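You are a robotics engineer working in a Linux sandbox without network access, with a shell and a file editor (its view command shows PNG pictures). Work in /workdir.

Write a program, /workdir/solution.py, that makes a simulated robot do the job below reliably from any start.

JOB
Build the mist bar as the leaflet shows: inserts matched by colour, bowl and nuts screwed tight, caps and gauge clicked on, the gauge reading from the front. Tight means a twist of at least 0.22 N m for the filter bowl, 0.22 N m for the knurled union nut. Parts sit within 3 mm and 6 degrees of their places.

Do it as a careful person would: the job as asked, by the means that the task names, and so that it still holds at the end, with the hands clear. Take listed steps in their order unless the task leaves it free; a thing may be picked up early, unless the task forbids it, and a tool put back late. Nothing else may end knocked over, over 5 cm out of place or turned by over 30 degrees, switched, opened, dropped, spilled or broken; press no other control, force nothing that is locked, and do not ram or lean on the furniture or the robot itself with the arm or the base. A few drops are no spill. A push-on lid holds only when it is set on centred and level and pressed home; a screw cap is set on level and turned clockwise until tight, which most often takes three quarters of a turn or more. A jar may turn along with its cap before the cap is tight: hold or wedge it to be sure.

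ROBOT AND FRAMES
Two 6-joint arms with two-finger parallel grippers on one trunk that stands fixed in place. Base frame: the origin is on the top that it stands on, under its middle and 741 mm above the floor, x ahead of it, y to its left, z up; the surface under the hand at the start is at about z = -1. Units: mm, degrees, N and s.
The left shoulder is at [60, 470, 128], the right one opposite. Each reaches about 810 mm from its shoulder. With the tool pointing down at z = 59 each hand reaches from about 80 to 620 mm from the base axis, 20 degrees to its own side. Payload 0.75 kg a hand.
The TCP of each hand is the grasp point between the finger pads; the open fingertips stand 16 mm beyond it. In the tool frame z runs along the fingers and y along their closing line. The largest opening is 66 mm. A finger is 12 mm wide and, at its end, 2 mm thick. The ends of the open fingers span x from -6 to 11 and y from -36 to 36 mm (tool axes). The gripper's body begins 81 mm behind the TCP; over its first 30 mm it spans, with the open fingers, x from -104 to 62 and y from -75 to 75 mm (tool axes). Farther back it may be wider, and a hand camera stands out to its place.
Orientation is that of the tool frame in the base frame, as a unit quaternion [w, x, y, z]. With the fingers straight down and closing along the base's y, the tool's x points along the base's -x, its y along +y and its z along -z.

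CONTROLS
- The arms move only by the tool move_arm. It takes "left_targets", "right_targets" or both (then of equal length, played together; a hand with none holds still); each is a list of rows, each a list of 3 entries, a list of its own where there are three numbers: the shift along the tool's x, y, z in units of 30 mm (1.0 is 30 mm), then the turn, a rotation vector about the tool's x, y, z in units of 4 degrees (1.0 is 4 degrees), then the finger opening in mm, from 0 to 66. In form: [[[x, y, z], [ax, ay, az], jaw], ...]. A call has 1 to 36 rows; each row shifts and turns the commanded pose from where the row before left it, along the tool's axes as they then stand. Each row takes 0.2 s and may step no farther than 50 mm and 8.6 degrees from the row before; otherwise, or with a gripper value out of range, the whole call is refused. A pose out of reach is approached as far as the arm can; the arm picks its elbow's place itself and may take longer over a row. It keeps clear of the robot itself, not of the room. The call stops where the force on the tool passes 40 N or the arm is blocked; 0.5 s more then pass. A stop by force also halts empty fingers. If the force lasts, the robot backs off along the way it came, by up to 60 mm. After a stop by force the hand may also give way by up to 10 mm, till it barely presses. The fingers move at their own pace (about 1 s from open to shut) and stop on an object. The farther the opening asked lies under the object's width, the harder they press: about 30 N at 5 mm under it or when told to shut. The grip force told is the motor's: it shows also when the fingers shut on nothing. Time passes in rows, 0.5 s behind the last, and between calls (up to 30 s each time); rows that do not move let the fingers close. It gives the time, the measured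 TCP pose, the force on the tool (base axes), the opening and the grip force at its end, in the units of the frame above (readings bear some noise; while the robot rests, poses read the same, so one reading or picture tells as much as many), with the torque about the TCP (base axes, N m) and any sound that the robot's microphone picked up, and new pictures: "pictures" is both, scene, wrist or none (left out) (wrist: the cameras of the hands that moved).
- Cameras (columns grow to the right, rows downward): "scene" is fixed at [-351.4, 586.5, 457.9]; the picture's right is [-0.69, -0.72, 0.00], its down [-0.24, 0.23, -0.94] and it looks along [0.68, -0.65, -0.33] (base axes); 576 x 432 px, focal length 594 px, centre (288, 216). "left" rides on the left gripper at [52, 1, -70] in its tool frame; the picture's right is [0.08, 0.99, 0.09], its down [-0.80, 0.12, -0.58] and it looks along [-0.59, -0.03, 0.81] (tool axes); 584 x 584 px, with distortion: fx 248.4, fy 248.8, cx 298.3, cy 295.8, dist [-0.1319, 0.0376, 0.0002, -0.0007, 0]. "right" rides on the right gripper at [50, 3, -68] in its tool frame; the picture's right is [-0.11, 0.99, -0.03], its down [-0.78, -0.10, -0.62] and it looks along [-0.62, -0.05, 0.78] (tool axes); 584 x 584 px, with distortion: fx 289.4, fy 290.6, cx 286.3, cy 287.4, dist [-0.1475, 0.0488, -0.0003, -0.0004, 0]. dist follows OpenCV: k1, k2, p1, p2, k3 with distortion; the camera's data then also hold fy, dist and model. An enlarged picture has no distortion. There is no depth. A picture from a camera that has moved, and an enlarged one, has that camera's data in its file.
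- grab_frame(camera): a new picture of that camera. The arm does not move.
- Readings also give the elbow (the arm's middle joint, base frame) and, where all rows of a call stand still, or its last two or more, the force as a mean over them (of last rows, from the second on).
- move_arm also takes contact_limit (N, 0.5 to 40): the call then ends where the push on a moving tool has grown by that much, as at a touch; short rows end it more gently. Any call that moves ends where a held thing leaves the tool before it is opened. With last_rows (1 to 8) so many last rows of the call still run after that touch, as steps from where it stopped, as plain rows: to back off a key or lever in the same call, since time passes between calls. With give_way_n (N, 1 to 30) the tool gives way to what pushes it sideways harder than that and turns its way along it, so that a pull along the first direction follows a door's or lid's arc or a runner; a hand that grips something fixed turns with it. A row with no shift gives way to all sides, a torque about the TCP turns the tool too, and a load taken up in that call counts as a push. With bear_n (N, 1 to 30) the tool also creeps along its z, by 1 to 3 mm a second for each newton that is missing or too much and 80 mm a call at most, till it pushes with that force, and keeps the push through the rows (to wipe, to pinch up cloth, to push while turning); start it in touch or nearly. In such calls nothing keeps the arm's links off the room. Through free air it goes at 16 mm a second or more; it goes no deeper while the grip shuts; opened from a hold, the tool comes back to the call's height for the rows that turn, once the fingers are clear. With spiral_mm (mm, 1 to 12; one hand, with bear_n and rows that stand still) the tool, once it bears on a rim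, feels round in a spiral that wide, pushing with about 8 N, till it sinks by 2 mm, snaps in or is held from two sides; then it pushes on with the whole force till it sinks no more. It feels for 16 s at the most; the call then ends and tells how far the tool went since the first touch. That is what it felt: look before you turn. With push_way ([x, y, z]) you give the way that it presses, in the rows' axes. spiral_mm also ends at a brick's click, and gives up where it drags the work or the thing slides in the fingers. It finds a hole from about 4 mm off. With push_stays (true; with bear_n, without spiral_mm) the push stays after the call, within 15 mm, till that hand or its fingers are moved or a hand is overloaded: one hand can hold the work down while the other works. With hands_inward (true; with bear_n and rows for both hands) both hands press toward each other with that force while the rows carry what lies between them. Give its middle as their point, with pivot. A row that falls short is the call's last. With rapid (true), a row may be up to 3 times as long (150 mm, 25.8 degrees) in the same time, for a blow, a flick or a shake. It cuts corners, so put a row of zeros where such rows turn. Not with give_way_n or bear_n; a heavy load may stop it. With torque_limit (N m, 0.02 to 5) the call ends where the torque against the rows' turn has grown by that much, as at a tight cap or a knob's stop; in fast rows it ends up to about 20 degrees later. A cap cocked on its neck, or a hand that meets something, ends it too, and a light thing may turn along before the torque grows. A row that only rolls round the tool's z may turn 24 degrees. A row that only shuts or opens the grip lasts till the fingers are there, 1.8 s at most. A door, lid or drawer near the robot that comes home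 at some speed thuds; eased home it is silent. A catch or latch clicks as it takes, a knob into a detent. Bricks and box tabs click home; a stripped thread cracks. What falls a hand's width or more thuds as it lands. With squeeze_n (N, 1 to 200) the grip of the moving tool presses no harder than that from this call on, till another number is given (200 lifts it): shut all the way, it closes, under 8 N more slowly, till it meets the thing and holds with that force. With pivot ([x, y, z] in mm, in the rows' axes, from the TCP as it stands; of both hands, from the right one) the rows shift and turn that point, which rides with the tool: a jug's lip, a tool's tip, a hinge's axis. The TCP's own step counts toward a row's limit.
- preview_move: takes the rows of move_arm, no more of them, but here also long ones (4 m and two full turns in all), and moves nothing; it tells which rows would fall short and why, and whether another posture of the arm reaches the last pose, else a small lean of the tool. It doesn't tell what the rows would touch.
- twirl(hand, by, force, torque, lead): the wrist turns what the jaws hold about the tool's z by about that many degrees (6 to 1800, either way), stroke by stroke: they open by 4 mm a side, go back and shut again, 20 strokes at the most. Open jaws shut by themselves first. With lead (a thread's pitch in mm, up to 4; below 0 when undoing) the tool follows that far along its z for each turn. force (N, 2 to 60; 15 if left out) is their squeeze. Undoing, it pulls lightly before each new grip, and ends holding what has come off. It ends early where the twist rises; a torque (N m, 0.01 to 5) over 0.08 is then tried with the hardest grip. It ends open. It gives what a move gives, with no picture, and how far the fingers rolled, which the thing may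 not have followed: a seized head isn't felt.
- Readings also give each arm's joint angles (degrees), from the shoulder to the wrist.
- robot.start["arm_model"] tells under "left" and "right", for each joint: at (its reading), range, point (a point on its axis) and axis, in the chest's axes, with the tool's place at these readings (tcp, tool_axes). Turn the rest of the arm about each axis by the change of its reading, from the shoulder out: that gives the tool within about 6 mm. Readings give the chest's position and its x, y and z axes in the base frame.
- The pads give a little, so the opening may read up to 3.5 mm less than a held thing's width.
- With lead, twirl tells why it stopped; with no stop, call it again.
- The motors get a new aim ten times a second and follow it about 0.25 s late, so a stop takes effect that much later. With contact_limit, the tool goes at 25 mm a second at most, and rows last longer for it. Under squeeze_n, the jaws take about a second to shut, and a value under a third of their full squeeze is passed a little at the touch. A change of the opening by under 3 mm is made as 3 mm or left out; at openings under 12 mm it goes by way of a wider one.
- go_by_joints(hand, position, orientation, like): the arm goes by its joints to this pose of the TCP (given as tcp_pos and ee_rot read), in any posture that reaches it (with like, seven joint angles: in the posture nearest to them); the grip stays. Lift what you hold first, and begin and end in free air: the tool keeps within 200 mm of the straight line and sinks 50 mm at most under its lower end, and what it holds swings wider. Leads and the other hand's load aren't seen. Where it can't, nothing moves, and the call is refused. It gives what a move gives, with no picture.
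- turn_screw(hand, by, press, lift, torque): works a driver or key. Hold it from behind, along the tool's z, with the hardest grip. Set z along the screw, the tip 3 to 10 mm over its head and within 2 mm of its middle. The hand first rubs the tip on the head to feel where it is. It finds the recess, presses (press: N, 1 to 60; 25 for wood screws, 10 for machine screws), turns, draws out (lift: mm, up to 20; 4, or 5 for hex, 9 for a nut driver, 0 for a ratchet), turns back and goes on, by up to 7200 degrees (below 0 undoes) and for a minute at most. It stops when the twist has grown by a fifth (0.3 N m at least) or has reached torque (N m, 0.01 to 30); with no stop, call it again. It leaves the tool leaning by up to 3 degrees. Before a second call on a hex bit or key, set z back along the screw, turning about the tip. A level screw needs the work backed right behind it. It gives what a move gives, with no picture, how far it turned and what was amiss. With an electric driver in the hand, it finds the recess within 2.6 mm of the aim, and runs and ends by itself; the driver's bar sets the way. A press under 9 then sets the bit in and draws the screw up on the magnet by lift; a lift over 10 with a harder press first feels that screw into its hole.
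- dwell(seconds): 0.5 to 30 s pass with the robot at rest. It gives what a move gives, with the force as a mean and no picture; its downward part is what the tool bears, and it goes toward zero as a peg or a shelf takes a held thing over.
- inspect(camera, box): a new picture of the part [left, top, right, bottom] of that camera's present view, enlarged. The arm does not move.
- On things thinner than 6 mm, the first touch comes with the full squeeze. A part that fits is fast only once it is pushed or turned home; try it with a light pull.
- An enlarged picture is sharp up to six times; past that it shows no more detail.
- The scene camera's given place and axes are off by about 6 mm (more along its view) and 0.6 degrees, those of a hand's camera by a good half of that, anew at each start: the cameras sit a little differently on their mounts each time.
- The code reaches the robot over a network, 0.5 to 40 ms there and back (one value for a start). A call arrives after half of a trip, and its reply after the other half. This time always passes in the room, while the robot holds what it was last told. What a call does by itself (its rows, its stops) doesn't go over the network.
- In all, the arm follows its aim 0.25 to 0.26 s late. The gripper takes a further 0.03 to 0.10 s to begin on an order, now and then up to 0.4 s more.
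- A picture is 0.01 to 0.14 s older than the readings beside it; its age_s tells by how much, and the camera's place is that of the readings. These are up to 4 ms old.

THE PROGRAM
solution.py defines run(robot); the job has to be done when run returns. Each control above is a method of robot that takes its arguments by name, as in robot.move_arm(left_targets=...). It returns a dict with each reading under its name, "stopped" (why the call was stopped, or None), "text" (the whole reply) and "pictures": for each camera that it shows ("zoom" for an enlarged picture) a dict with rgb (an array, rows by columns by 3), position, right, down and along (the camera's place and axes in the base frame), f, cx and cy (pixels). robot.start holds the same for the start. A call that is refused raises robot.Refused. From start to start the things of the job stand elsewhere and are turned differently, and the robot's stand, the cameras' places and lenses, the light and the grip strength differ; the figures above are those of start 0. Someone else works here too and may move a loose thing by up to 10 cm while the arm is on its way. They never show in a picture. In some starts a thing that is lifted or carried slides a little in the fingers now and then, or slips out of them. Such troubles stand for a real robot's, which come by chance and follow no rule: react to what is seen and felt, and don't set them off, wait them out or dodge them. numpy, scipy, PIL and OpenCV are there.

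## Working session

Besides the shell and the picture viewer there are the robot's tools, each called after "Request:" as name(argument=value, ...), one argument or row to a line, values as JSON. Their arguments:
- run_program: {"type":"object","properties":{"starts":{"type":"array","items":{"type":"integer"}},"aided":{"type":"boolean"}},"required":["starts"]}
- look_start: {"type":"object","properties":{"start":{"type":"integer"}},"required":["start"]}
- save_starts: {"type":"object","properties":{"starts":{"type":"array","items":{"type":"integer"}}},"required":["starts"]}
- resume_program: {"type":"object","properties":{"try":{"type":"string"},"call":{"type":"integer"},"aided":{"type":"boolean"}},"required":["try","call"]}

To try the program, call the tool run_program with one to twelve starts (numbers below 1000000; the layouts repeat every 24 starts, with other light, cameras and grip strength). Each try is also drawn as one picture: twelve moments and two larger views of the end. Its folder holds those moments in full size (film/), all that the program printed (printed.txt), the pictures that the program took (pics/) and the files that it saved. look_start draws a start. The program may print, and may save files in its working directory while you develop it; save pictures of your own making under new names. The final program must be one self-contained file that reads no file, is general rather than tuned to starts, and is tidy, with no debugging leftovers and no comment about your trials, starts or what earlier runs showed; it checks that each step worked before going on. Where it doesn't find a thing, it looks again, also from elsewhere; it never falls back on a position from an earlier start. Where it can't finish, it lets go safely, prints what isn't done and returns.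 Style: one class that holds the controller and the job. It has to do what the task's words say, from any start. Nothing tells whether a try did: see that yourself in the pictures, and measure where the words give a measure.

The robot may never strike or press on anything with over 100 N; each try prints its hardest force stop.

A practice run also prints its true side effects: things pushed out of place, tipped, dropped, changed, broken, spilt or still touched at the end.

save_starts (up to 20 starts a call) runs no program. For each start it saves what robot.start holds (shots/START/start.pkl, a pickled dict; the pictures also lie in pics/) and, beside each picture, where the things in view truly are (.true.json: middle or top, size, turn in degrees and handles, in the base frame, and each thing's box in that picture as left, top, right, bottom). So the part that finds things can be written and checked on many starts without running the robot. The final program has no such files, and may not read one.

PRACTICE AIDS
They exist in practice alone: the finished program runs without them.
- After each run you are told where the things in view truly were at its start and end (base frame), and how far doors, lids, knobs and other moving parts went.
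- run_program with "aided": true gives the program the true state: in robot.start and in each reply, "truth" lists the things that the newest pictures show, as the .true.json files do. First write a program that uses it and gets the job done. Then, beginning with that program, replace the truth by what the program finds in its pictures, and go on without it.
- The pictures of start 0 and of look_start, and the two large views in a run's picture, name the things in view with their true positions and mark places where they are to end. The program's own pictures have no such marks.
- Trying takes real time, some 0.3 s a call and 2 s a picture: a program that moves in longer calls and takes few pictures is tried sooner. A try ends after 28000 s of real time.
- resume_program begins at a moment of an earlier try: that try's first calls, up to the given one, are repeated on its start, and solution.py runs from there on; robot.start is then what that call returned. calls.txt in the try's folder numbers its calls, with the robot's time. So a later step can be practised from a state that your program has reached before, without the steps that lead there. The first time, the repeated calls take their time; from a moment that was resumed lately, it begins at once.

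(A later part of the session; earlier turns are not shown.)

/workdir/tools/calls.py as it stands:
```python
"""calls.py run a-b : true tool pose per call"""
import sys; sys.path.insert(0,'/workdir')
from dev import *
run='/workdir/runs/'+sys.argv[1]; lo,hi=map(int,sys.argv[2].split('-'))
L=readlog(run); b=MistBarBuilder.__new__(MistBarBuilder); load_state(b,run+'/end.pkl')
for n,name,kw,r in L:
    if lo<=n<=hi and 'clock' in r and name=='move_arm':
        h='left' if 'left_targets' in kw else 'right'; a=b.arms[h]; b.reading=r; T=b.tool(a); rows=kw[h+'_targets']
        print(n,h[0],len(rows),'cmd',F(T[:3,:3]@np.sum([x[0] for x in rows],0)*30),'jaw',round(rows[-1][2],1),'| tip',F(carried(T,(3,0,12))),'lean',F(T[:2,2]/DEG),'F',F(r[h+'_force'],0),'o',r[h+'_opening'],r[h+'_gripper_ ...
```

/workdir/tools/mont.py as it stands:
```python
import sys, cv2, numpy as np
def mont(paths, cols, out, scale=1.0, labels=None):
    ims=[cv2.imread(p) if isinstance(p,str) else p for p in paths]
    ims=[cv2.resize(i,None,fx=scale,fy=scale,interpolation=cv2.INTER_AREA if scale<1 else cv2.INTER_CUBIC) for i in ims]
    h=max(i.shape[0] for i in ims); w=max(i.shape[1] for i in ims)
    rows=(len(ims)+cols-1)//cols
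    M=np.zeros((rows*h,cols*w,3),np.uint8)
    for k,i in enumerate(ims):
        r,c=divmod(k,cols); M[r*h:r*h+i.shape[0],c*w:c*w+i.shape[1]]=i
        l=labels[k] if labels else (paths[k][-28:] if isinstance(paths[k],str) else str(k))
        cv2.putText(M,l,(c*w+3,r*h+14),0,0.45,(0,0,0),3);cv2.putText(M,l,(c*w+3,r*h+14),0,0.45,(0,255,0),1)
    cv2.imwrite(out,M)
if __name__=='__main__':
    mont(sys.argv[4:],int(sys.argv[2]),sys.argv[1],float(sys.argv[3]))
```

```bash
cd /workdir && cat src/00_head* src/05_shapes* src/07_bench* src/70_plan* src/90_job*
```

```text
"""Builds the mist bar of the leaflet with two soft arms and their hand cameras.

The arms first calibrate themselves from overlapping pictures of the bench. Every part is a
body of revolution: it is spotted by colour, located by fitting its outline to the pictures,
measured again between the fingers, fitted, and checked in place before the next one is taken.
Lengths are in mm and angles in radians unless a name says otherwise.
"""
from collections import Counter
from functools import lru_cache
from itertools import combinations, permutations, product
from types import SimpleNamespace as Record

import cv2
import numpy as np
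from scipy.linalg import block_diag
from scipy.sparse import coo_matrix
from scipy.sparse.csgraph import connected_components, dijkstra
from scipy.spatial import Delaunay, cKDTree
from scipy.spatial.transform import Rotation

cv2.setNumThreads(1)

DEG = np.pi / 180
UP = np.array([0.0, 0.0, 1.0])
HANDS = ("left", "right")

# The arms: link lengths, the bend built into the upper arm, and the joints with their ranges and stiffness.
UPPER_ARM, FOREARM, WRIST_TO_TCP, ELBOW_CRANK = 305.85, 300.0, 199.7, 11.227 * DEG
JOINTS = [0, 1, 3, 4, 5, 6]
JOINT_LOW = np.array([-170, -95, 24, -120, 14, -170]) * DEG
JOINT_HIGH = np.array([170, 67, 170, 120, 123, 170]) * DEG
STIFFNESS = np.array([250, 250, 320, 100, 100, 100]) * 1000.0
# How far friction keeps each joint behind its aim, and how the shoulder's friction and droop grow with its burden.
FRICTION = np.array([0.15, 0.7, 0.45, 0.12, 0.21, 0.09]) * DEG
BURDEN_FRICTION, BURDEN_DROOP = 0.47 * DEG, 0.8 * DEG
# Expected size of the calibration terms: joint offsets, sag, camera shift and camera turn.
CALIBRATION_SPREAD = np.r_[np.array([1, 1, 1, 2, 2, 2, .3, .3, .6, .6]) * DEG, [3.5] * 3, [0.3 * DEG] * 3]

# Views from above everything on the bench: bearing (toward the other arm), radius, and in degrees
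# the hand's roll, its lean outward and its lean sideways.
TRAVEL_HEIGHT = 335.0
SURVEY = [(-20, 330, 0, 0, 0), (5, 250, 120, 0, 0), (15, 470, -25, 18, 0), (30, 380, -110, 0, 15),
          (40, 300, 20, -10, -15), (48, 520, 0, 22, 0), (60, 440, 100, 5, 0), (70, 400, -50, 0, -12),
          (78, 470, 10, 12, 10), (95, 250, 40, 0, 0), (125, 260, -20, 8, 0)]

# A finger in sections along the tool's z: its back and front (x), and its inner and outer face beyond the opening.
FINGER = [(16, -0.5, 9, 0, 1.5), (0, -7, 13, 1.3, 8), (-20, -15, 17, 3, 17), (-37, -22, 21, 4.5, 24),
          (-55, -27, 30, 6, 27)]
# The point between the pads at which parts are held, and the middle between the fingertips.
PINCH, FINGERTIPS = (3.5, 0, 12), (4, 0, 16)
# The rest of the hand, as boxes in the tool frame.
HAND_BOXES = [((-35, -75, -112), (33, 75, -80)), ((-112, -24, -140), (-35, 24, -92)), ((33, -10, -93), (62, 10, -70)),
              ((-35, -30, -220), (25, 30, -110))]
HAND_CORNERS = np.array([list(product(*zip(*box))) for box in HAND_BOXES])
# The robot's own parts on the bench, as profiles: the base of each arm, and that of the leaning mast between them.
ARM_BASE = [(120, 0), (110, 12), (70, 12), (70, 60), (55, 62), (50, 220)]
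MAST_BASE, MAST_LEAN = [(56, 0), (54, 56), (43, 58), (43, 112), (22, 114)], 0.4
SPINS = np.arange(36) * 10 * DEG
# Half the cells of a scan across an outline, and the fit's score from which a part counts as seen.
SCAN, SURE = 24, 0.28

# Profiles (radius, height) at nominal size. The bar's necks count their height from the bench.
SHAPES = {
    "seal": [(20.8, 0), (24.4, 0.6), (24.4, 7.3), (20.8, 8), (19.5, 6.7), (19.5, 1.5)],
    "screen": [(12.4, 0.8), (12.4, 7.3), (12.7, 51.2), (12.4, 58.4), (11.6, 60), (9.3, 57.8), (9.3, 1.4)],
    "bowl": [(20.7, 0), (24, 0), (24, 20), (22.4, 20.3), (22.4, 57), (19.3, 60), (0, 60), (0, 54), (19.5, 54),
             (19.5, 1.5)],
    "insert": [(0, 0), (6.9, 1), (6.9, 12), (10.1, 12), (10.1, 13.9), (5.9, 13.9), (5.9, 26.8), (4.6, 28), (1.7, 28),
               (0, 28)],
    "riser": [(6.3, 0), (10.2, 1.1), (10.2, 3.1), (8.4, 3.9), (8.4, 58.5), (5, 60), (4.95, 68.8), (3.9, 70), (2.2, 70),
              (0, 70), (0, 18), (6.3, 18)],
    "nut": [(11.5, 1), (15.2, 0), (15.3, 20), (8.9, 20), (8.9, 14.6), (11.5, 14)],
    "cap": [(5.3, 0), (9, 0), (9, 15.9), (4, 20.9), (2.2, 20.9), (0, 20.9), (0, 10.6), (5.3, 10.6)],
    "gauge": [(0, 0), (4.9, 1), (4.9, 12), (8, 12), (8, 20), (20, 20), (20, 36.5), (18, 38), (2, 38), (0, 38)],
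    "filter": [(0, 35), (25, 35), (25, 47.9), (19, 49), (18.8, 68.4), (15.3, 69), (14.2, 67.7), (14.2, 50), (9, 50),
               (9, 72.8), (7, 75), (0, 75)],
    "socket": [(5.3, 45), (10.9, 44.7), (10.9, 62.3), (10.3, 63), (6.8, 63), (5.3, 61.3)],
    "port": [(7.2, 45), (15.9, 45), (15.9, 46.5), (10.9, 47), (11, 62.7), (8.2, 63), (7.2, 61.9)],
}

# The tilts in degrees at which a part can rest, the height at which it shows best when it stands, and its tones.
RESTS = {"seal": (0,), "screen": (0, 90), "bowl": (0, 88, 180), "insert": (0, 74, 108), "riser": (0, 92),
         "nut": (0, 90, 180), "cap": (0, 90), "gauge": (0, 52, 90, 180)}
TELLTALE = {"seal": 7, "screen": 58, "bowl": 40, "insert": 15, "riser": 52, "nut": 17, "cap": 15, "gauge": 37}
TONES = {"seal": ["red"], "screen": ["white"], "bowl": ["blue"], "insert": ["blue", "red", "green"],
         "riser": ["white"] * 3, "nut": ["dark"] * 3, "cap": ["yellow"] * 3, "gauge": ["white"]}

# The bar, with x from the filter toward the outlets and its front toward -y: its necks, and boxes that hold it.
NECKS = [("filter", 0), ("socket", 67.5), ("port", 129.5), ("port", 191), ("port", 252.5)]
BAR_BOXES = [((-27, -18, 0), (277, 18, 45)), ((-60, -11, 12), (292, 11, 36)), ((28, -39, 0), (46, 39, 6)),
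             ((213, -39, 0), (231, 39, 6)), ((28, -21, 0), (46, 21, 48)), ((213, -21, 0), (231, 21, 48))]
BOARD_SIZES, BOARD_TOP, HOLDER_TOP = [(220, 190), (170, 170)], 10.0, 19.0
# How far the leaflet leans back for each mm of its height.
LEAFLET_SLOPE = 0.577

# The plan of the bench on which pictures are compared: the size of a cell, its corner and its cells along x and y.
CELL, PLAN_CORNER, PLAN_SIZE = 2.5, np.array([-350.0, -850.0]), (480, 680)

# How a part is held and fitted. pinch: the grip's height over its foot; aside: the grip's distance from its axis;
# meets: the heights of its foot where it passes onto something; seat: that height at the end, and tight: after
# screwing; squeeze and push: forces in N; pad: the opening with which the fingertips can press on its top.
HANDLING = {
    "seal": Record(pinch=7.5, aside=21.95, width=4.9, squeeze=15, meets=[69], seat=49, tight=None, push=20, pad=41),
    "screen": Record(pinch=42, aside=0, width=24.4, squeeze=15, meets=[75], seat=50, tight=None, push=12, pad=20),
    "bowl": Record(pinch=40, aside=0, width=44.8, squeeze=200, meets=[110, 69], seat=63.5, tight=56.6, push=3, pad=0),
    "insert": Record(pinch=22.5, aside=0, width=11.8, squeeze=25, meets=[63], seat=51.5, tight=None, push=8, pad=0),
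    "riser": Record(pinch=40, aside=0, width=16.8, squeeze=25, meets=[79], seat=65, tight=None, push=8, pad=0),
    "nut": Record(pinch=10.5, aside=0, width=30.8, squeeze=200, meets=[135, 110], seat=60, tight=54.3, push=3, pad=24),
    "cap": Record(pinch=7.5, aside=0, width=18, squeeze=200, meets=[135], seat=124.2, tight=None, push=10, pad=0),
    "gauge": Record(pinch=28, aside=0, width=40, squeeze=200, meets=[63], seat=52, tight=None, push=14, pad=34),
}
# Two parts are let go above their seats: the seal is pressed down from there, and a nut slides down by itself.
RELEASE = {"seal": 66.5, "nut": 80}
GENTLE = 3
CLICKING = ("cap", "gauge")
PITCH = 2.0
TIGHT_TORQUE = 0.22
# Seen from above, the needle at rest points this far from the bar's x when the gauge reads from the front.
NEEDLE = -135 * DEG
# The angles in degrees between the hand and a part's axis: for fitting it, and for turning it over on the bench.
FITTING_TILTS = [0, 10, -10, 20, -20]
TURNING_TILTS = [38, -38, 48, -48, 60, -60, 90, -90, 135, -135]
# Sideways steps with which a part that catches on an edge is tried again.
NUDGES = np.array([(0, 0, 0), (0, 0, 0), (1, 0, 0), (-0.5, 0.9, 0), (-0.5, -0.9, 0), (-1.7, 0, 0), (0.9, 1.5, 0),
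                   (0.9, -1.5, 0)])

    # ------------------------------------------------------------------ keeping clear

    def obstacles(self, but=None):
        """Points on all that stands on the bench."""
        return np.vstack(self.fixtures + [carried(thing.pose, skin(thing.kind) * self.scale) for thing in self.placed(but)])

    def clearance(self, arm, q, jaw, obstacles, loaded=False):
        """How far the hand, the forearm and perhaps the load keep from obstacles and the bench, beyond a margin."""
        tool, joints, _ = arm_chain(arm.shoulder, q + self.joint_error(arm, q))
        local = (obstacles - tool[:3, 3]) @ tool[:3, :3]
        body = local[(local[:, 2] < -30) & (np.abs(local[:, 1]) < 120)]
        near = local[(local[:, 2] < 110) & (np.abs(local[:, 0]) < 80) & (np.abs(local[:, 1]) < 100)]
        gaps = [np.maximum(low - body, body - high).max(1) - 5 for low, high in HAND_BOXES]
        x, y, z = near[:, 0], np.abs(near[:, 1]) - jaw / 2, near[:, 2]
        levels, *faces = np.array(FINGER[::-1]).T
        back, front, inner, outer = (np.interp(z, levels, face) for face in faces)
        gaps.append(np.max([back - x, x - front, inner - y, y - outer, z - 16, -80 - z], 0) - 2.5)
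        high = obstacles[obstacles[:, 2] > min(joints[2:4, 2]) - 90] - joints[2]
        forearm = unit(joints[3] - joints[2])
        gaps.append(np.linalg.norm(high - np.outer(np.clip(high @ forearm, 0, FOREARM), forearm), axis=1) - 45)
        outlines = [(finger_corners(jaw, 1), 0), (finger_corners(jaw, -1), 0), (HAND_CORNERS, 6)]
        if loaded and arm.load:
            x, y, z = carried(inverse(arm.grip), near).T
            gaps.append(np.max([np.hypot(x, y) - self.radius(arm.load), -z, z - self.height(arm.load)], 0) - 2.5)
            outlines.append((carried(arm.grip, skin(arm.load.kind) * self.scale), HOLDER_TOP - BOARD_TOP))
        for corners, margin in outlines:
            corners = carried(tool, corners.reshape(-1, 3))
            gaps.append(corners[:, 2] - self.floor(corners) - margin)
        return np.concatenate(gaps + [[30.0]]).min()

    @staticmethod
    def raised(pose, height):
        return shifted(pose, UP * max(0.0, height - pose[2, 3]))

    def reachable(self, arm, pose):
        """Motor angles for a pose, drawn in toward the shoulder and leaned as far as the arm needs."""
        inward = unit((arm.shoulder - pose[:3, 3]) * (1, 1, 0))
        for drawn in range(0, 400, 8):
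            q = self.motors_for(arm, shifted(pose, inward * drawn))
            if q[2] > JOINT_LOW[2]:
                break
        return np.clip(q, JOINT_LOW, JOINT_HIGH)

    def parking(self, arm):
        return self.reachable(arm, self.outlook(arm, 0, 260, 0, 0, 0))

    def route_room(self, arm, route, obstacles):
        """The least room along a route, where more is asked the farther the tool is from both of its ends."""
        corners = [arm.aim] + route
        path = np.vstack([np.linspace(a, b, int(np.abs((b - a) * (1, 1, 1, 1, 1, 0.3)).max() / (2.5 * DEG)) + 2)
                          for a, b in zip(corners[:-1], corners[1:])])
        places = np.array([arm_chain(arm.shoulder, q)[0][:3, 3] for q in path])
        asked = np.clip(0.3 * np.linalg.norm(places[:, None] - places[[0, -1]], axis=2).min(1), 0, 22)
        jaw = max(self.opening(arm), arm.jaw)
        room = np.array([self.clearance(arm, q, jaw, obstacles, loaded=True) for q in path]) - asked
        return room.min() - min(room[0], room[-1], 6)

    def route_to(self, arm, end):
        """Swing to motor angles by the lowest route that keeps clear."""
        obstacles, best = self.obstacles(), (-np.inf, None)
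        ends = self.tool(arm), self.tool_at(arm, end)
        for height in (0, 150, 195, 240, 290, 350, 400):
            route = [self.reachable(arm, self.raised(pose, height)) for pose in ends if pose[2, 3] < height] + [end]
            room = self.route_room(arm, route, obstacles)
            if room > best[0] + 0.5:
                best = room, route
            if room > -1:
                break
        self.swing(arm, best[1], np.interp(np.linalg.norm((ends[1] - ends[0])[:3, 3]), (50, 150), (15, 40)))

    def park(self, arm):
        if np.abs(self.joints(arm) - self.parking(arm)).max() > 8 * DEG:
            self.route_to(arm, self.parking(arm))

    def travel(self, arm, goal):
        """Bring one hand to a pose, or as near as it gets, with the other one out of the way."""
        self.park(self.other(arm))
        self.route_to(arm, self.reachable(arm, goal))

    # ------------------------------------------------------------------ choosing grips

    def width(self, part):
        return HANDLING[part.kind].width * self.scale

    def grip_on(self, part, tilt, spin):
        """A part's pose in the tool frame, with the hand tilted against its axis and spun about it."""
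        how, rotation = HANDLING[part.kind], about_y(np.pi + tilt * DEG)
        depth = 8 if part.kind == "bowl" else 12 if abs(tilt) < 30 else 13.5
        origin = (PINCH[0], 0, depth) - rotation @ (0, how.aside, how.pinch) * self.scale
        return frame(rotation @ about_z(-spin), origin)

    def holding(self, part, tilt, spin):
        """The tool pose for such a grip on a part where it is."""
        return part.pose @ inverse(self.grip_on(part, tilt, spin))

    @staticmethod
    def backed(tool, distance):
        """A tool pose drawn back upward, square to the fingers' closing line."""
        return shifted(tool, unit(UP - tool[:3, 1] * tool[2, 1]) * distance)

    def awkwardness(self, arm, tool, jaw, rise, obstacles):
        """A cost for coming down to a tool pose from some way above it: for little room, and for joints near their ends."""
        if tool[2, 2] > -0.45 or abs(tool[2, 1]) > 0.55:
            return np.inf
        ends = [self.motors_for(arm, self.backed(tool, back)) for back in (0, rise)]
        slack = min(np.minimum(q - JOINT_LOW, JOINT_HIGH - q).min() for q in ends) / DEG
        room = np.inf
        for q in np.linspace(*ends, int(rise / 30) + 2) if slack > 0 else ():
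            room = min(room, self.clearance(arm, q, jaw, obstacles))
            if room < -1.5:
                break
        if slack <= 0 or room < -1.5:
            return np.inf
        return (np.interp(room, (-1.5, 0, 2, 10), (25, 6, 2, 0)) + np.interp(slack, (0, 5, 20), (8, 3, 0))
                + 15 * abs(tool[2, 1]) + abs(ends[0][3]) + 0.2 * abs(ends[0][5]))

    def spin_costs(self, arm, part, pose, tilt, rise):
        """The awkwardness of holding a part at a pose, for each of the spins."""
        obstacles = self.obstacles(but=part)
        away = np.linalg.norm(obstacles[:, :2] - pose[:2, 3], axis=1)
        obstacles = obstacles[away < 130 + 1.3 * obstacles[:, 2] + abs(tilt)]
        tools = [pose @ inverse(self.grip_on(part, tilt, spin)) for spin in SPINS]
        return np.array([self.awkwardness(arm, tool, self.width(part) + 8, rise, obstacles) for tool in tools])

    def seat_of(self, part, neck):
        """A part's pose when it has been set on its neck."""
        return neck.pose @ frame(about_z(NEEDLE), UP * HANDLING[part.kind].seat * self.scale)

    def free_spots(self, part):
        """Bare places on the bench where a part can be set down: in easy reach of either arm, and of both."""
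        obstacles, shoulders = self.obstacles(but=part), np.array([arm.shoulder[:2] for arm in self.arms.values()])
        spots = np.array(list(product(np.arange(-100, 620, 12.0), np.arange(-480, 481, 12.0), [self.table])))
        bench = Delaunay(np.vstack([obstacles[obstacles[:, 2] < 5], *[board.corners for board in self.boards]])[:, :2])
        spots = spots[(bench.find_simplex(spots[:, :2]) >= 0) & (self.floor(spots, self.radius(part) + 20) <= self.table)]
        room = cKDTree(obstacles[:, :2]).query(spots[:, :2])[0] - self.radius(part)
        costs = np.interp(room, (10, 25, 70), (500, 40, 0)) + 0.04 * np.linalg.norm(spots - part.pose[:3, 3], axis=1)
        strain = np.interp(np.linalg.norm(spots[:, None, :2] - shoulders, axis=2), (150, 330, 450, 560, 900),
                           (60, 0, 0, 25, 400))
        chosen = []
        for reach in 2 * [*strain.T, strain.sum(1)]:
            chosen.append(spots[np.argmin(costs + reach)])
            costs += 30 * (np.linalg.norm(spots - chosen[-1], axis=1) < 70)
        return chosen

    def cheapest_move(self, part, poses, tilts, rise):
        """The first move on the cheapest way of a part from the first of these poses to the last, by way of the others."""
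        rises = [30] * (len(poses) - 1) + [rise]
        costs, moves = np.full((len(poses), len(poses)), np.inf), {}
        for arm, tilt in product(self.arms.values(), tilts):
            spins = [self.spin_costs(arm, part, pose, tilt, up) for pose, up in zip(poses, rises)
                     if pose is not poses[-1] or tilt in FITTING_TILTS]
            for (i, take), (j, give) in permutations(enumerate(spins), 2):
                a, b = [(take + give).argmin()] * 2 if part.kind == "gauge" else (take.argmin(), give.argmin())
                cost = 25 + take[a] + give[b] + 0.4 * min(abs(tilt), 25)
                if cost < costs[i, j]:
                    costs[i, j] = cost
                    moves[i, j] = Record(arm=arm, grip=self.grip_on(part, tilt, SPINS[a]), last=j == len(poses) - 1,
                                         goal=poses[j] @ frame(about_z(SPINS[b] - SPINS[a])))
        totals, onward = dijkstra(np.where(np.isfinite(costs), costs, 0).T.copy(), indices=len(poses) - 1,
                                  return_predecessors=True)
        return totals[0], moves.get((0, onward[0]))

    def plan_move(self, part, neck):
        """The next move of a part toward its neck: straight there if a hand can, else to a better pose on the bench."""
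        how, seat = HANDLING[part.kind], self.seat_of(part, neck)
        if part.kind in RELEASE:
            seat = self.at_level(neck, RELEASE[part.kind] + 3)
        rise = neck.pose[2, 3] + how.meets[0] * self.scale + 14 - seat[2, 3]
        for tilts, enough in (([0], 36), (FITTING_TILTS, 56)):
            cost, move = self.cheapest_move(part, [part.pose, seat], tilts, rise)
            if cost < enough:
                return move
        spots = self.free_spots(part)
        standing = [self.resting(part.kind, part.tone, 0, 2.0 * k, spot) for k, spot in enumerate(spots)]
        lying = [self.resting(part.kind, part.tone, tilt * DEG, np.arctan2(*(arm.shoulder - spot)[1::-1]) + yaw, spot)
                 for tilt in RESTS[part.kind][1:2] for arm, spot in zip(self.arms.values(), spots)
                 for yaw in (2.2, np.pi, -2.2)]
        upright = part.pose[2, 2] > 0.95
        for rests, tilts, enough in ((standing, FITTING_TILTS + ([] if upright else TURNING_TILTS[:6]), 95),
                                     (standing + lying, FITTING_TILTS + TURNING_TILTS, np.inf)):
            cost, move = self.cheapest_move(part, [part.pose] + [rest.pose for rest in rests] + [seat], tilts, rise)
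            if cost < enough:
                return move
        self.lose(part, "can't be taken where it was seen")

    def plan_strokes(self, part, present):
        """The arm, the tilt, and the first and last spin of the longest clockwise stroke that keeps clear."""
        best = Record(worth=0)
        for tilt, arm in product(FITTING_TILTS, (present, self.other(present))):
            if best.worth > 17 - 0.7 * abs(tilt):
                break
            costs = self.spin_costs(arm, part, part.pose, tilt, 20)
            rolls = [self.motors_for(arm, part.pose @ inverse(self.grip_on(part, tilt, spin)))[5] for spin in SPINS]
            for first, length in product(range(len(SPINS)), range(3, 25)):
                run = first - np.arange(length + 1)
                worth = (min(length, 9) + 0.3 * length + 10) - 0.7 * abs(tilt) - costs[run].max()
                if worth > best.worth and np.abs(np.diff(np.take(rolls, run))).max() < 1:
                    best = Record(worth=worth, arm=arm, tilt=tilt, spins=SPINS[first] - np.array([0, length * SPINS[1]]))
        if not best.worth:
            raise RuntimeError(f"no hand has room to turn the {part.kind}")
        return best.arm, best.tilt, best.spins

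    # ------------------------------------------------------------------ the job

    def steps_left(self):
        """The leaflet's steps that are still to be done, in its order: each a kind of part and its neck."""
        filter_neck, socket, *ports = self.necks
        steps = [(kind, filter_neck) for kind in ("seal", "screen", "bowl")]
        steps += [(kind, port) for kind in ("insert", "riser", "nut", "cap") for port in ports] + [("gauge", socket)]
        return [(kind, neck) for kind, neck in steps if all(part.kind != kind for part in neck.parts)]

    def parts_for(self, kind, neck):
        """The loose parts of a kind that may go on a neck; an insert has to match the colour of its ring."""
        return [part for part in self.parts
                if part.kind == kind and part.neck is None and (kind != "insert" or part.tone == neck.tone)]

    def choose_part(self, kind, neck):
        """That one of like parts which leaves the least to be handed over."""
        necks = [other for needed, other in self.steps_left() if needed == kind]

        def strain(part, neck):
            reach = min(max(np.linalg.norm(thing.pose[:2, 3] - arm.shoulder[:2]) for thing in (part, neck))
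                        for arm in self.arms.values())
            way = np.linalg.norm(part.pose[:2, 3] - neck.pose[:2, 3])
            return np.clip(reach, 520, 640) + 0.01 * way - 500 * (way < 15)

        return min(permutations(self.parts_for(kind, neck)), key=lambda order: sum(map(strain, order, necks)))[0]

    def stand_bowl_up(self):
        """A bowl that lies on its side would roll away at a touch of its board."""
        for bowl in 3 * self.parts_for("bowl", self.necks[0]):
            self.search("bowl")
            if abs(bowl.pose[2, 2]) < 0.5:
                move = self.approach(bowl, self.necks[0])
                self.pick(bowl, move)
                if move.last:
                    self.put_aside(move.arm)
                else:
                    self.set_down(move.arm, move.goal)

    def do_step(self, kind, neck):
        self.stand_bowl_up()
        self.search(kind)
        part = self.choose_part(kind, neck)
        for _ in range(5):
            move = self.approach(part, neck)
            if self.in_line(part, neck) and not part.stuck:
                break
            self.pick(part, move)
            if move.last:
                self.mount(move.arm, neck, move.goal)
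                break
            self.set_down(move.arm, move.goal)
        else:
            raise RuntimeError(f"the {kind} can't be brought into a good grip")
        self.send_home(move.arm, part, neck)
        if HANDLING[kind].tight:
            self.screw(move.arm, part, neck)
        if kind == "gauge" and angle_between(part.pose[:3, 0], self.seat_of(part, neck)[:3, 0]) > 4.5 * DEG:
            part.stuck = True
            raise RuntimeError("the gauge doesn't read from the front")
        part.neck = neck
        neck.parts.append(part)

    def put_aside(self, arm):
        """Set the held part down on a bare spot: standing if the grip allows that, else as it can rest."""
        part = arm.load
        self.lift_load(arm)
        part.pose = self.tool(arm) @ arm.grip
        hang = angle_between(part.pose[:3, 2], UP)
        spin = frame((about_z(np.arctan2(*part.pose[1::-1, 2])) @ about_y(hang)).T @ part.pose[:3, :3])
        obstacles, best = self.obstacles(), Record(cost=np.inf)
        for tilt, yaw, spot in product(np.array(RESTS[part.kind]) * DEG, SPINS[::3], self.free_spots(part)):
            goal = self.resting(part.kind, part.tone, tilt, yaw, spot).pose @ spin
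            cost = self.awkwardness(arm, self.carrying(arm, goal), self.width(part) + 9, 30, obstacles)
            cost = min(cost + 40 * (tilt > 0), 300) + abs(tilt - hang)
            if cost < best.cost:
                best = Record(cost=cost, goal=goal)
        self.set_down(arm, best.goal, measured=False)

    def free_hands(self):
        """Put down what is held, and lift the hands off the work."""
        for arm in self.arms.values():
            if arm.load:
                self.put_aside(arm)
            elif self.tool(arm)[2, 3] < 170:
                self.let_go(arm, 60)

    def shows_on(self, part, neck):
        """Whether a part shows on a neck, from one of three sides."""
        for sway in (0, 20, -20):
            arm = self.point_at(self.middle(part), 120, 0, sway)
            if self.fit_on_neck(part, neck, self.measure_neck(arm, neck, part)):
                return True
        return False

    def check_neck(self, kind, neck):
        """See what is on a neck: the part that was to go there, or else those before it. What isn't there is forgotten."""
        fitted = neck.parts
        strays = [part for part in self.parts_for(kind, neck) if part.pose is None or self.is_over(part, neck)]
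        for count, part in list(enumerate(fitted + strays[:1]))[::-1]:
            neck.parts, part.neck = fitted[:count], None
            part.pose = self.seat_of(part, neck) if part.pose is None else part.pose
            if self.shows_on(part, neck):
                if count < len(fitted) and self.in_line(part, neck):
                    neck.parts, part.neck = fitted[:count + 1], neck
                return
            self.forget(part)

    def recover(self, kind, neck):
        """Make a fresh start after a setback."""
        near = any(np.linalg.norm((self.tool(arm) - neck.pose)[:2, 3]) < 60 for arm in self.arms.values())
        self.free_hands()
        if near:
            self.check_neck(kind, neck)

    def assemble(self):
        """Work through the steps, and take one up again after a setback unless it has had too many."""
        setbacks, troubled = Counter(), None
        while self.steps_left():
            kind, neck = troubled or self.steps_left()[0]
            try:
                (self.recover if troubled else self.do_step)(kind, neck)
                troubled = None
            except Exception as setback:
                print("Setback:", setback)
                troubled = kind, neck
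                setbacks[kind, id(neck)] += 4 if isinstance(setback, LookupError) else 1
                if setbacks[kind, id(neck)] > 7:
                    raise

    def withdraw(self):
        """Let go of everything and take the hands away from the work."""
        for _ in range(3):
            try:
                self.free_hands()
                for arm in sorted(self.arms.values(), key=lambda arm: self.tool(arm)[2, 3]):
                    self.park(arm)
                return
            except Exception as setback:
                print("Setback:", setback)

    def build(self):
        try:
            self.survey()
            self.assemble()
            print("The mist bar is built.")
        except Exception as trouble:
            left = [kind for kind, _ in self.steps_left()] if self.necks else list(TONES)
            print(f"Given up: {trouble}. Not fitted: {', '.join(left)}.")
        self.withdraw()


def run(robot):
    MistBarBuilder(robot).build()
```

```bash
cd /workdir && cat src/60_search*
```

```text
    # ------------------------------------------------------------------ finding things

    def on_plan(self, view, image):
        """A view's image laid out on the plan of the bench."""
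        lens = np.array([[view.focal, 0, view.centre[0]], [0, view.focal, view.centre[1]], [0, 0, 1]])
        grid = np.array([[CELL, 0, PLAN_CORNER[0]], [0, CELL, PLAN_CORNER[1]], [0, 0, self.table], [0, 0, 1]])
        return cv2.warpPerspective(image, lens @ inverse(view.pose)[:3] @ grid, PLAN_SIZE, None,
                                   cv2.WARP_INVERSE_MAP | cv2.INTER_LINEAR, cv2.BORDER_REPLICATE)

    def lay_out(self, views):
        """Put views on the plan, leaving out the fingers, the far room and the known fixtures."""
        for view in views:
            rows, columns = view.rgb.shape[:2]
            steep = rays(view, np.dstack(np.meshgrid(np.linspace(0, columns, 60), np.linspace(0, rows, 60))))[..., 2]
            view.open = self.free_mask(view) * (cv2.resize(steep, (columns, rows)) < -0.45)
            for points in self.fixtures:
                points = points[carried(inverse(view.pose), points)[:, 2] > 20]
                if len(points):
                    cv2.fillConvexPoly(view.open, cv2.convexHull(project(view, points).astype(np.int32)), 0)
            blur = 0.4 * CELL * view.focal / (view.pose[2, 3] - self.table)
            view.plan = self.on_plan(view, cv2.GaussianBlur(view.rgb, (0, 0), blur))
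            view.covers, view.tones = self.on_plan(view, view.open * 255), {}

    def tone_map(self, views, tone, height, unseen=0.0):
        """For each cell at a height over the bench, how far the views agree that it has a tone."""
        total = np.zeros(PLAN_SIZE[::-1] + (2,), np.float32) + np.float32([90 * unseen, 90])
        for view in views:
            if tone not in view.tones:
                view.tones[tone] = (tone_of(tone, view.plan) * view.covers).astype(np.uint8)
            part = height / (view.pose[2, 3] - self.table)
            lift = np.c_[np.eye(2) * (1 - part), (view.pose[:2, 3] - PLAN_CORNER) / CELL * part]
            weight = np.float32(view.focal / (view.pose[2, 3] - self.table)) ** 2
            total += cv2.warpAffine(cv2.merge([view.tones[tone], view.covers]), lift, PLAN_SIZE) * weight
        return total[..., 0] / total[..., 1]

    def cell_place(self, row, column, height=0.0):
        return np.r_[PLAN_CORNER + CELL * np.array([column, row]), self.table + height]

    def best_views(self, views, place, count=4):
        """The views that show a place largest."""
        def worth(view):
            pixels = project(view, place + box_corners([-8] * 3, [8] * 3)).round()
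            column, row = np.clip(pixels, 0, np.array(view.open.shape[::-1]) - 1).astype(int).T
            return (view.open[row, column].mean() - 0.7) * view.focal / np.linalg.norm(view.pose[:3, 3] - place)
        return sorted([view for view in views if worth(view) > 0], key=worth, reverse=True)[:count]

    def find_bar(self, views):
        """Find the row of three coloured rings, and from it the bar's pose and the size of the kit."""
        rings = []
        for tone in TONES["insert"]:
            answer = cv2.filter2D(self.tone_map(views, tone, 47), -1, stencil("nut", 1.07, 0, 0))
            rings.append([(tone, self.cell_place(*cell)) for cell in peaks(answer, 10, 0.1)])
        best = 0.3
        for trio in product(*rings):
            for (first, a), (second, b), (third, c) in permutations(trio):
                self.scale = np.linalg.norm(c - a) / (NECKS[4][1] - NECKS[2][1])
                if abs(self.scale - 1) > 0.15 or np.linalg.norm((a + c) / 2 - b) > 7:
                    continue
                heading = about_z(np.arctan2(*(c - a)[1::-1]))
                necks = [Record(kind=kind, tone=tone, parts=[],
                                pose=frame(heading, b + heading[:, 0] * (x - NECKS[3][1]) * self.scale))
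                         for (kind, x), tone in zip(NECKS, (None, None, first, second, third))]
                score = self.fit(necks[2:] + necks[:2], views, freedoms((3, 3, 3), (0, 0, 0.02), 0.02), (8, 3, 1.5))
                if score > best:
                    best, self.necks, scale = score, necks, self.scale
        self.scale = scale if self.necks else 1.0
        return bool(self.necks)

    def find_rectangle(self, pale, sizes, yaws, place, distance, face=np.zeros((0, 3))):
        """The pose and size of the rectangle, within some distance of a place, that stands out most on a map,
        and from whose front edge a sloping face would run through most of these points."""
        best, cell, half = Record(score=-np.inf), 4.0, 180
        offsets = (np.arange(2 * half) - half) * cell
        far = np.hypot(*np.meshgrid(offsets, offsets)) > distance
        for yaw in yaws:
            axes = about_z(yaw)[:2, :2]
            sampling = np.c_[axes * cell, place[:2] - PLAN_CORNER - axes.sum(1) * half * cell] / CELL
            turned = cv2.warpAffine(pale, sampling, (2 * half, 2 * half), flags=cv2.WARP_INVERSE_MAP | cv2.INTER_LINEAR)
            x, y, z = ((face - place) @ about_z(yaw)).T
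            feet = np.histogram2d(y - z * LEAFLET_SLOPE, x, np.r_[offsets, half * cell] - cell / 2)[0] / (len(face) + 6)
            for size in sizes:
                cells = (np.array(size) / cell / 2).astype(int) * 2 + 1
                inner, outer = (cv2.boxFilter(turned, -1, tuple(cells + extra), normalize=False) for extra in (0, 8))
                answer = inner / cells.prod() - (outer - inner) / ((cells + 8).prod() - cells.prod()) - 2 * far
                answer += np.roll(cv2.boxFilter(feet, -1, (cells[0], 3), normalize=False), cells[1] // 2, 0)
                row, column = np.unravel_index(answer.argmax(), answer.shape)
                if answer[row, column] > best.score:
                    middle = np.r_[place[:2] + axes @ offsets[[column, row]], self.table]
                    best = Record(score=answer[row, column], pose=frame(about_z(yaw), middle), size=np.array(size))
        return best

    def find_furniture(self, views):
        """Find the leaflet's stand behind the bar and the two boards, and note all that stands fixed."""
        pale = self.tone_map(views, "pale", 6, unseen=0.5)
        bar = self.necks[2].pose
        yaws = np.arctan2(bar[1, 0], bar[0, 0]) + np.arange(-30, 31, 1.5) * DEG
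        sizes = [(width, 0.46 * width) for width in range(364, 490, 16)]
        x, y, z = carried(inverse(bar), self.landmarks).T
        face = self.landmarks[(np.abs(x) < 450) & (y > 60) & (z > 15)]
        stand = self.find_rectangle(pale, sizes, yaws, carried(bar, (0, 330, 0)), 240, face)
        width, depth = stand.size
        ridge = np.array([LEAFLET_SLOPE, 1]) * min(0.64 * width, 295) - (depth / 2, 0)
        section = np.vstack([np.linspace((side * (depth / 2 + 4), 0), ridge, 24) for side in (-1, 1)])
        tent = [(x, y, z) for x in np.linspace(-1, 1, 32) * (width / 2 + 5) for y, z in section]
        self.fixtures = [carried(stand.pose, tent)]
        self.fixtures += [carried(self.necks[0].pose, box_surface(*box, 4) * self.scale) for box in BAR_BOXES]
        self.fixtures += [lathe(ARM_BASE, 10) + arm.shoulder * (1, 1, 0) for arm in self.arms.values()]
        mast = lathe([(22, 110), (26, 500)], 10)
        self.fixtures += [lathe(MAST_BASE, 6), mast - np.outer(mast[:, 2] - 110, (MAST_LEAN, 0, 0))]
        for size in BOARD_SIZES:
            board = self.find_rectangle(pale, [np.array(size) * self.scale], np.arange(0, 180, 2) * DEG, bar[:3, 3], 560)
            board.corners = carried(board.pose, box_corners(np.r_[-board.size / 2, 0], np.r_[board.size / 2, 0]))
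            cv2.fillConvexPoly(pale, cv2.convexHull(((board.corners[:, :2] - PLAN_CORNER) / CELL).astype(np.int32)), 0)
            self.boards.append(board)
        self.on_boards = self.floor(np.dstack([self.cells, self.on_boards])) > self.table

    def floor(self, points, margin=3.0):
        """The height of the bench, or of a board on it, under points."""
        on_board = [(np.abs(carried(inverse(board.pose), points)[..., :2]) < board.size / 2 + margin).all(-1)
                    for board in self.boards]
        return self.table + np.any(on_board, 0) * BOARD_TOP * self.scale

    def resting(self, kind, tone, tilt, yaw, place):
        """A part that rests with its middle over a place."""
        thing = Record(kind=kind, tone=tone, pose=frame(about_z(yaw) @ about_y(tilt)))
        radii, heights = np.array(SHAPES[kind]).T * self.scale
        lowest = (heights * np.cos(tilt) - radii * np.sin(tilt)).min()
        thing.pose[:3, 3] = place - self.middle(thing) * (1, 1, 0) - UP * lowest
        return thing

    def guesses(self, views, region, kind, tone, tilt):
        """Parts at the places of a region where the views agree on the right tone in the right shape."""
        lying = 0 < tilt < np.pi
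        level = self.middle(self.resting(kind, tone, tilt, 0, np.zeros(3)))[2] if tilt else TELLTALE[kind] * self.scale
        best, choices = np.zeros(region.shape), np.zeros(region.shape + (2,))
        for support in np.array([0, BOARD_TOP, HOLDER_TOP][:3 if kind in ("seal", "gauge") else 2]) * self.scale:
            tones = self.tone_map(views, tone, support + level)
            likely = region * (0.6 + 0.4 * (self.on_boards == (support > 0)))
            if (kind, tilt) == ("cap", 0):
                likely *= 0.4 + 2 * self.tone_map(views, "dot", support + 21 * self.scale)
            for yaw in np.arange(0, np.pi, np.pi / 10) if lying else [0]:
                answer = cv2.filter2D(tones, -1, stencil(kind, self.scale, tilt, yaw)) * likely
                choices[answer > best], best = (support, yaw), np.maximum(best, answer)
        turns = 1 if not lying else 2 if kind in ("riser", "screen") else 8
        for cell, extra in product(peaks(best, 5 if tilt else 20 if kind == "cap" else 8, 0.08), range(turns)):
            support, yaw = choices[cell]
            guess = self.resting(kind, tone, tilt, yaw + extra * 2 * np.pi / turns, self.cell_place(*cell, support))
            guess.likeness = min(0.8, best[cell])
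            yield guess

    def overlap(self, a, b):
        """Whether two things claim the same room."""
        for one, another in ((a, b), (b, a)):
            axis = carried(another.pose, np.outer(np.linspace(0.1, 0.9, 5), UP) * self.height(another))
            x, y, z = carried(inverse(one.pose), axis).T
            near = np.hypot(x, y) < self.radius(one) + 0.4 * self.radius(another)
            if np.any(near & (z > -3) & (z < self.height(one) + 3)):
                return True
        return False

    def placed(self, but=None):
        """The necks, and the parts that rest at a known place."""
        held = [arm.load for arm in self.arms.values()] + [but]
        return self.necks + [part for part in self.parts
                             if part.pose is not None and not any(part is other for other in held)]

    @staticmethod
    def resting_freedom(part, shift, yaw, lean=0.0):
        """How a resting part's pose may be off: one that lies may also be turned, and one that stands may lean."""
        x, y, z = part.pose[:3, 2]
        return freedoms(shift, (0, 0.6 * yaw, yaw) if abs(z) < 0.9 else (lean, lean, 0), axes=about_z(np.arctan2(y, x)))

    def doubt(self, guess):
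        """What counts against a guess: that it doesn't stand, and that such a part was missed there before."""
        misses = sum(np.linalg.norm(self.middle(guess) - place) < 15 for kind, place in self.misses if kind == guess.kind)
        return min(0.2, 0.03 * misses ** 2) + 0.06 * (guess.pose[2, 2] < 0.9)

    def weigh(self, views, guess):
        """Fit a guess to the views and note how much it is worth."""
        best = self.best_views(views, self.middle(guess))
        score = self.fit([guess], best, self.resting_freedom(guess, (4, 4, 4), 0.2), (8, 4, 2))
        guess.worth = score + 0.3 * guess.likeness - 0.08 * (len(best) < 2) - self.doubt(guess)
        return guess

    def confirm(self, guess, rivals):
        """Whether a closer picture bears out a doubtful guess, in its own pose or that of a rival at the same place."""
        place = self.middle(guess)
        view = self.look(self.point_at(place, 150, 0, 0), [guess], 16)
        upright = [self.resting(guess.kind, guess.tone, 0, 0, np.r_[place[:2], self.floor(place)] + offset)
                   for offset in circle(6, 0, np.arange(5) * 72 * DEG)]
        trials = [(other.pose, self.resting_freedom(other, (4, 4, 2), 0.15, 0.01), 8, self.doubt(other))
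                  for other in rivals + upright]
        return self.refit(guess, view, trials + self.leaning(guess), 0.4)

    def take_stock(self, views, place, distance):
        """Look around a place in these views for the parts that are missing: first for standing ones, then for any."""
        def missing():
            return {(part.kind, part.tone): part for part in self.parts if part.pose is None}

        def wanted(guess):
            return (guess.kind, guess.tone) in missing() and not any(self.overlap(guess, thing) for thing in self.placed())

        found, region = [], np.linalg.norm(self.cells - place[:2], axis=2) < distance
        region &= np.any([np.linalg.norm(self.cells - arm.shoulder[:2], axis=2) < 730 for arm in self.arms.values()], 0)
        for tilts, looks in ((slice(1), 0), (slice(1, None), 8)):
            found += [self.weigh(views, guess) for kind, tone in missing() for tilt in RESTS[kind][tilts]
                      for guess in self.guesses(views, region, kind, tone, tilt * DEG) if wanted(guess)]
            for guess in sorted(found, key=lambda guess: -guess.worth):
                if wanted(guess) and looks and 0.28 < guess.worth <= 0.58:
                    rivals = [other for other in found if (other.kind, other.tone) == (guess.kind, guess.tone)
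                              and np.linalg.norm(self.middle(other) - self.middle(guess)) < 18]
                    for other in rivals:
                        other.worth = 0
                    guess.worth, looks = float(self.confirm(guess, rivals)), looks - 1
                if wanted(guess) and guess.worth > 0.58:
                    missing()[guess.kind, guess.tone].pose = guess.pose

    def point_at(self, place, distance, lean, sway):
        """Point the nearer hand at a place, from this distance or from as much farther as keeps it clear."""
        arm = min(self.arms.values(), key=lambda arm: np.linalg.norm(arm.shoulder - place))
        x, y, _ = place - arm.shoulder
        lean += np.interp(np.hypot(x, y), (150, 450, 650), (-14, 0, 24))
        rotation = self.outlook(arm, -arm.side * np.arctan2(y, x) / DEG, 0, 0, lean, sway)[:3, :3]
        poses = [frame(rotation, place - rotation @ (10 - 0.15 * back, 0, back)) for back in np.arange(distance, 480, 40)]
        arm.jaw, obstacles = 66.0, self.obstacles()
        clear = (pose for pose in poses if self.clearance(arm, self.reachable(arm, pose), arm.jaw, obstacles) > 20)
        self.travel(arm, next(clear, poses[-1]))
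        return arm

    def look_around(self, place, span):
        """Views of a patch of the bench from three sides."""
        rim = place + circle(span, 20, np.arange(12) * np.pi / 6)
        views = [self.snap(self.point_at(place, 1.8 * span, *slant), rim) for slant in ((0, 20), (18, 0), (0, -20))]
        self.lay_out(views)
        return views

    def survey(self):
        """Picture the bench from above, calibrate the arms and find the bar, the furniture and the parts."""
        for arm in self.arms.values():
            self.swing(arm, [self.reachable(arm, self.raised(self.tool(arm), TRAVEL_HEIGHT)), self.parking(arm)])
        for change in np.array([(0, 0, 0, 0, 0), (8, -25, 30, 3, 0), (-7, -45, -30, 5, 0)]):
            for arm in self.arms.values():
                arm.jaw = 0.0
                for outlook in SURVEY + change:
                    self.swing(arm, [self.reachable(arm, self.outlook(arm, *outlook))])
                    self.survey_views.append(self.snap(arm))
                self.swing(arm, [self.parking(arm)])
            if self.calibrate() < 1.0:
                levels = self.landmarks[:, 2]
                self.table = float(np.median(levels[np.abs(levels + 4) < 12]))
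                self.lay_out(self.survey_views)
                if self.find_bar(self.survey_views):
                    break
        else:
            raise RuntimeError("the bar isn't found")
        self.find_furniture(self.survey_views)
        self.lay_out(self.survey_views)
        views, self.survey_views, self.matches = self.survey_views, [], {}
        for board in self.boards[::-1]:
            views += self.look_around(board.pose[:3, 3], 135)
        self.take_stock(views, self.necks[2].pose[:3, 3], 640)

    def search(self, kind):
        """Look for missing parts of a kind: around where one was seen last, then all over the bench."""
        def missing():
            return any(part.kind == kind and part.pose is None for part in self.parts)

        last = [place * (1, 1, 0) for missed, place in self.misses if missed == kind][-1:]
        ring = [place + offset for place in last for offset in circle(170, 0, np.arange(4) * np.pi / 2)]
        bench = [carried(self.necks[2].pose, (x, y, 0)) for x in (0, 240, -260, 470, -520) for y in (-130, 130)]
        for place, span in [(place, 135) for place in last] + [(place, 195) for place in ring + bench]:
            if missing():
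                self.take_stock(self.look_around(place, span), place, span + 50)
        if missing():
            raise LookupError(f"a {kind} isn't found")
```

```bash
cd /workdir && ls runs/049_start51/fits | sed -n 1,200p | tr '\n' ' '; echo; python3 tools/calls.py 049_start51 272-281; python3 tools/calls.py 049_start52 281-292; python3 tools/calls.py 049_start48 266-276; cat tools/pics.py
```

```text
110_0.jpg 112_0.jpg 123_0.jpg 125_0.jpg 126_0.jpg 130_0.jpg 141_0.jpg 162_0.jpg 164_0.jpg 173_0.jpg 175_0.jpg 176_0.jpg 180_0.jpg 200_0.jpg 202_0.jpg 212_0.jpg 214_0.jpg 214_1.jpg 215_0.jpg 218_0.jpg 232_0.jpg 235_0.jpg 245_0.jpg 274_0.jpg 282_0.jpg 290_0.jpg 298_0.jpg 306_0.jpg 314_0.jpg 322_0.jpg 64_0.jpg 75_0.jpg 77_0.jpg 87_0.jpg 99_0.jpg all.pkl 
273 r 30 cmd -112.9,121.3,-237.6 jaw 42.2 | tip 233.7,-477.0,60.9 lean 10.1,10.0 F 7,-1,1 o 42.0 0.0  
275 r 3 cmd 0.0,0.0,0.0 jaw 34.2 | tip 233.4,-477.6,61.0 lean 10.3,9.9 F 7,-1,1 o 34.0 0.1  
276 r 6 cmd -1.5,-0.0,-44.6 jaw 34.2 | tip 232.6,-477.6,43.8 lean 11.0,10.4 F -0,2,6 o 34.0 0.1  
277 r 1 cmd -2.7,-1.7,-0.9 jaw 34.2 | tip 232.5,-477.6,43.7 lean 11.0,10.5 F 0,2,7 o 34.0 0.1  
278 r 9 cmd 1.4,0.4,-24.6 jaw 34.2 | tip 231.8,-476.0,44.1 lean 11.2,11.2 F 0,0,6 o 34.0 0.0  
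279 r 1 cmd -6.3,-2.1,-9.0 jaw 34.2 | tip 231.8,-476.0,44.1 lean 11.2,11.2 F 0,1,5 o 34.0 0.1  
280 r 11 cmd 3.3,-3.3,91.7 jaw 34.2 | tip 235.5,-476.9,130.0 lean 11.7,12.2 F 3,1,-6 o 34.0 0.1  
281 r 24 cmd -5.2,-0.6,-66.6 jaw 42.2 | tip 231.8,-478.7,71.7 lean 12.7,11.7 F -1,0,6 o 42.0 0.1  
282 r 19 cmd -27.4,-15.0,-78.8 jaw 42.6 | tip 237.0,-432.0,63.1 lean 6.9,-16.7 F 6,5,1 o 42.9 0.0  
284 r 3 cmd 0.0,0.0,0.0 jaw 34.6 | tip 236.9,-432.1,63.4 lean 7.1,-16.6 F 7,6,1 o 35.1 0.0  
285 r 6 cmd -4.0,0.7,-48.5 jaw 34.6 | tip 237.0,-432.8,19.0 lean 6.7,-16.5 F 1,1,4 o 35.1 0.2  
286 r 5 cmd -1.1,2.0,-12.3 jaw 34.6 | tip 236.7,-431.8,11.8 lean 6.7,-16.5 F 2,0,5 o 35.1 0.0  
287 r 1 cmd -0.1,-1.1,-1.5 jaw 34.6 | tip 236.7,-431.8,11.8 lean 6.7,-16.5 F 1,1,6 o 35.1 0.0  
288 r 1 cmd -0.3,-0.1,-1.5 jaw 34.6 | tip 236.7,-431.8,11.8 lean 6.7,-16.5 F 1,0,5 o 35.1 0.1  
289 r 1 cmd -0.3,-0.1,-1.5 jaw 34.6 | tip 236.7,-431.8,11.8 lean 6.7,-16.5 F 1,0,4 o 35.1 0.0  
290 r 1 cmd -0.3,-0.1,-1.5 jaw 34.6 | tip 236.6,-431.8,11.8 lean 6.7,-16.5 F 2,1,5 o 35.1 0.0  
291 r 11 cmd 7.5,1.1,72.0 jaw 34.6 | tip 236.9,-431.4,74.6 lean 7.2,-16.5 F 0,-0,-8 o 35.1 0.0  
292 r 5 cmd -5.3,-3.0,-19.4 jaw 42.6 | tip 235.5,-432.4,63.7 lean 7.2,-16.5 F 0,1,6 o 42.9 0.0  
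267 r 22 cmd 40.4,-28.4,-56.6 jaw 41.8 | tip 187.1,-340.6,85.1 lean 41.9,-7.3 F -1,5,2 o 42.2 0.1  
269 r 3 cmd 0.0,0.0,0.0 jaw 33.8 | tip 186.8,-341.0,84.6 lean 41.9,-7.2 F 0,7,-0 o 34.0 0.1  
270 r 6 cmd -0.6,0.2,-46.2 jaw 33.8 | tip 187.9,-339.5,57.5 lean 41.9,-7.4 F -2,-0,5 o 34.0 0.2  
271 r 1 cmd -0.5,0.4,-0.8 jaw 33.8 | tip 188.5,-340.3,56.1 lean 41.5,-7.7 F -0,1,2 o 34.0 0.0  
272 r 1 cmd -0.4,0.8,-2.8 jaw 33.8 | tip 188.1,-340.1,55.0 lean 41.4,-7.7 F 1,-2,5 o 34.0 0.1  
273 r 7 cmd -1.9,2.0,-20.5 jaw 33.8 | tip 187.9,-340.6,55.8 lean 41.3,-7.8 F -2,4,1 o 34.0 0.0  
274 r 1 cmd -0.3,-2.8,-7.1 jaw 33.8 | tip 188.0,-341.0,55.4 lean 41.3,-7.7 F -1,4,3 o 34.0 0.0  
275 r 11 cmd -0.8,2.4,83.7 jaw 33.8 | tip 184.6,-345.5,132.2 lean 42.0,-7.4 F -2,0,-7 o 34.0 0.0  
276 r 7 cmd 0.6,0.5,-47.3 jaw 41.8 | tip 186.4,-341.0,91.6 lean 42.1,-7.3 F -1,-1,5 o 41.9 0.0  
import sys; sys.path.insert(0,'/workdir'); sys.path.insert(0,'/workdir/tools')
from dev import *
from mont import mont
run='/workdir/runs/'+sys.argv[1]; size=int(sys.argv[2]); L=readlog(run); off=0
if os.path.exists(run+'/out.txt') and 'survey' not in open(run+'/out.txt').read(): off=0
files={n:r['pictures']['zoom']['file'] for n,_,_,r in L if 'zoom' in r.get('pictures',{})}
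ims=[];lab=[]
for a in sys.argv[3:]:
    lo,hi=(map(int,a.strip('f').split('-')) if '-' in a else [int(a.strip('f'))]*2)
    for n in range(lo,hi+1):
        for f in (sorted(glob.glob(f'{run}/fits/{n}_*.jpg')) if a.endswith('f') else [files[n]] if n in files else []):
            im=cv2.imread(f); im=im if a.endswith('f') else im[::-1,::-1]; ims.append(cv2.resize(im,None,fx=size/max(im.shape),fy=size/max(im.shape),interpolation=cv2.INTER_AREA)); lab.append(str(n))
mont(ims,min(len(ims),max(1,1300//size)),'/workdir/viz/m.png',1,lab)
```

```bash
cd /workdir && python3 - <<'E'
import cv2,numpy as np,glob
fs=['runs/049_start51/fits/274_0.jpg','runs/049_start51/fits/282_0.jpg','runs/049_start52/fits/283_0.jpg','runs/049_start48/fits/268_0.jpg']
ims=[]
for f in fs:
    im=cv2.imread(f)
    if im is None: print('no',f); continue
    ims.append(cv2.resize(im,(450,450)))
cv2.imwrite('viz/m.png',np.vstack([np.hstack(ims[:2]),np.hstack(ims[2:4])]))
E
ls runs/049_start51/ runs/049_start51/film; grep -i -n "insert" runs/049_start51/*.txt | grep -v out.txt | head
```

```text
runs/049_start51/:
calls.txt
end.pkl
film
film.png
fits
log.pkl
out.txt
pics
printed.txt
s100.pkl
s102.pkl
s162.pkl
s200.pkl
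s232.pkl
s246.pkl
s248.pkl
s279.pkl
s280.pkl
s287.pkl
s288.pkl
s295.pkl
s296.pkl
s303.pkl
s304.pkl
s311.pkl
s312.pkl
s319.pkl
s320.pkl
s61.pkl
solution.py

runs/049_start51/film:
00_0s.png
01_28s.png
02_56s.png
03_77s.png
04_105s.png
05_154s.png
06_199s.png
07_251s.png
08_311s.png
09_370s.png
10_463s.png
11_561s.png
runs/049_start51/printed.txt:2:Setback: the insert slipped out of the fingers
runs/049_start51/printed.txt:10:Given up: the fingers are held up on their way down. Not fitted: insert, insert, insert, riser, riser, riser, nut, nut, nut, cap, cap, cap, gauge.
```

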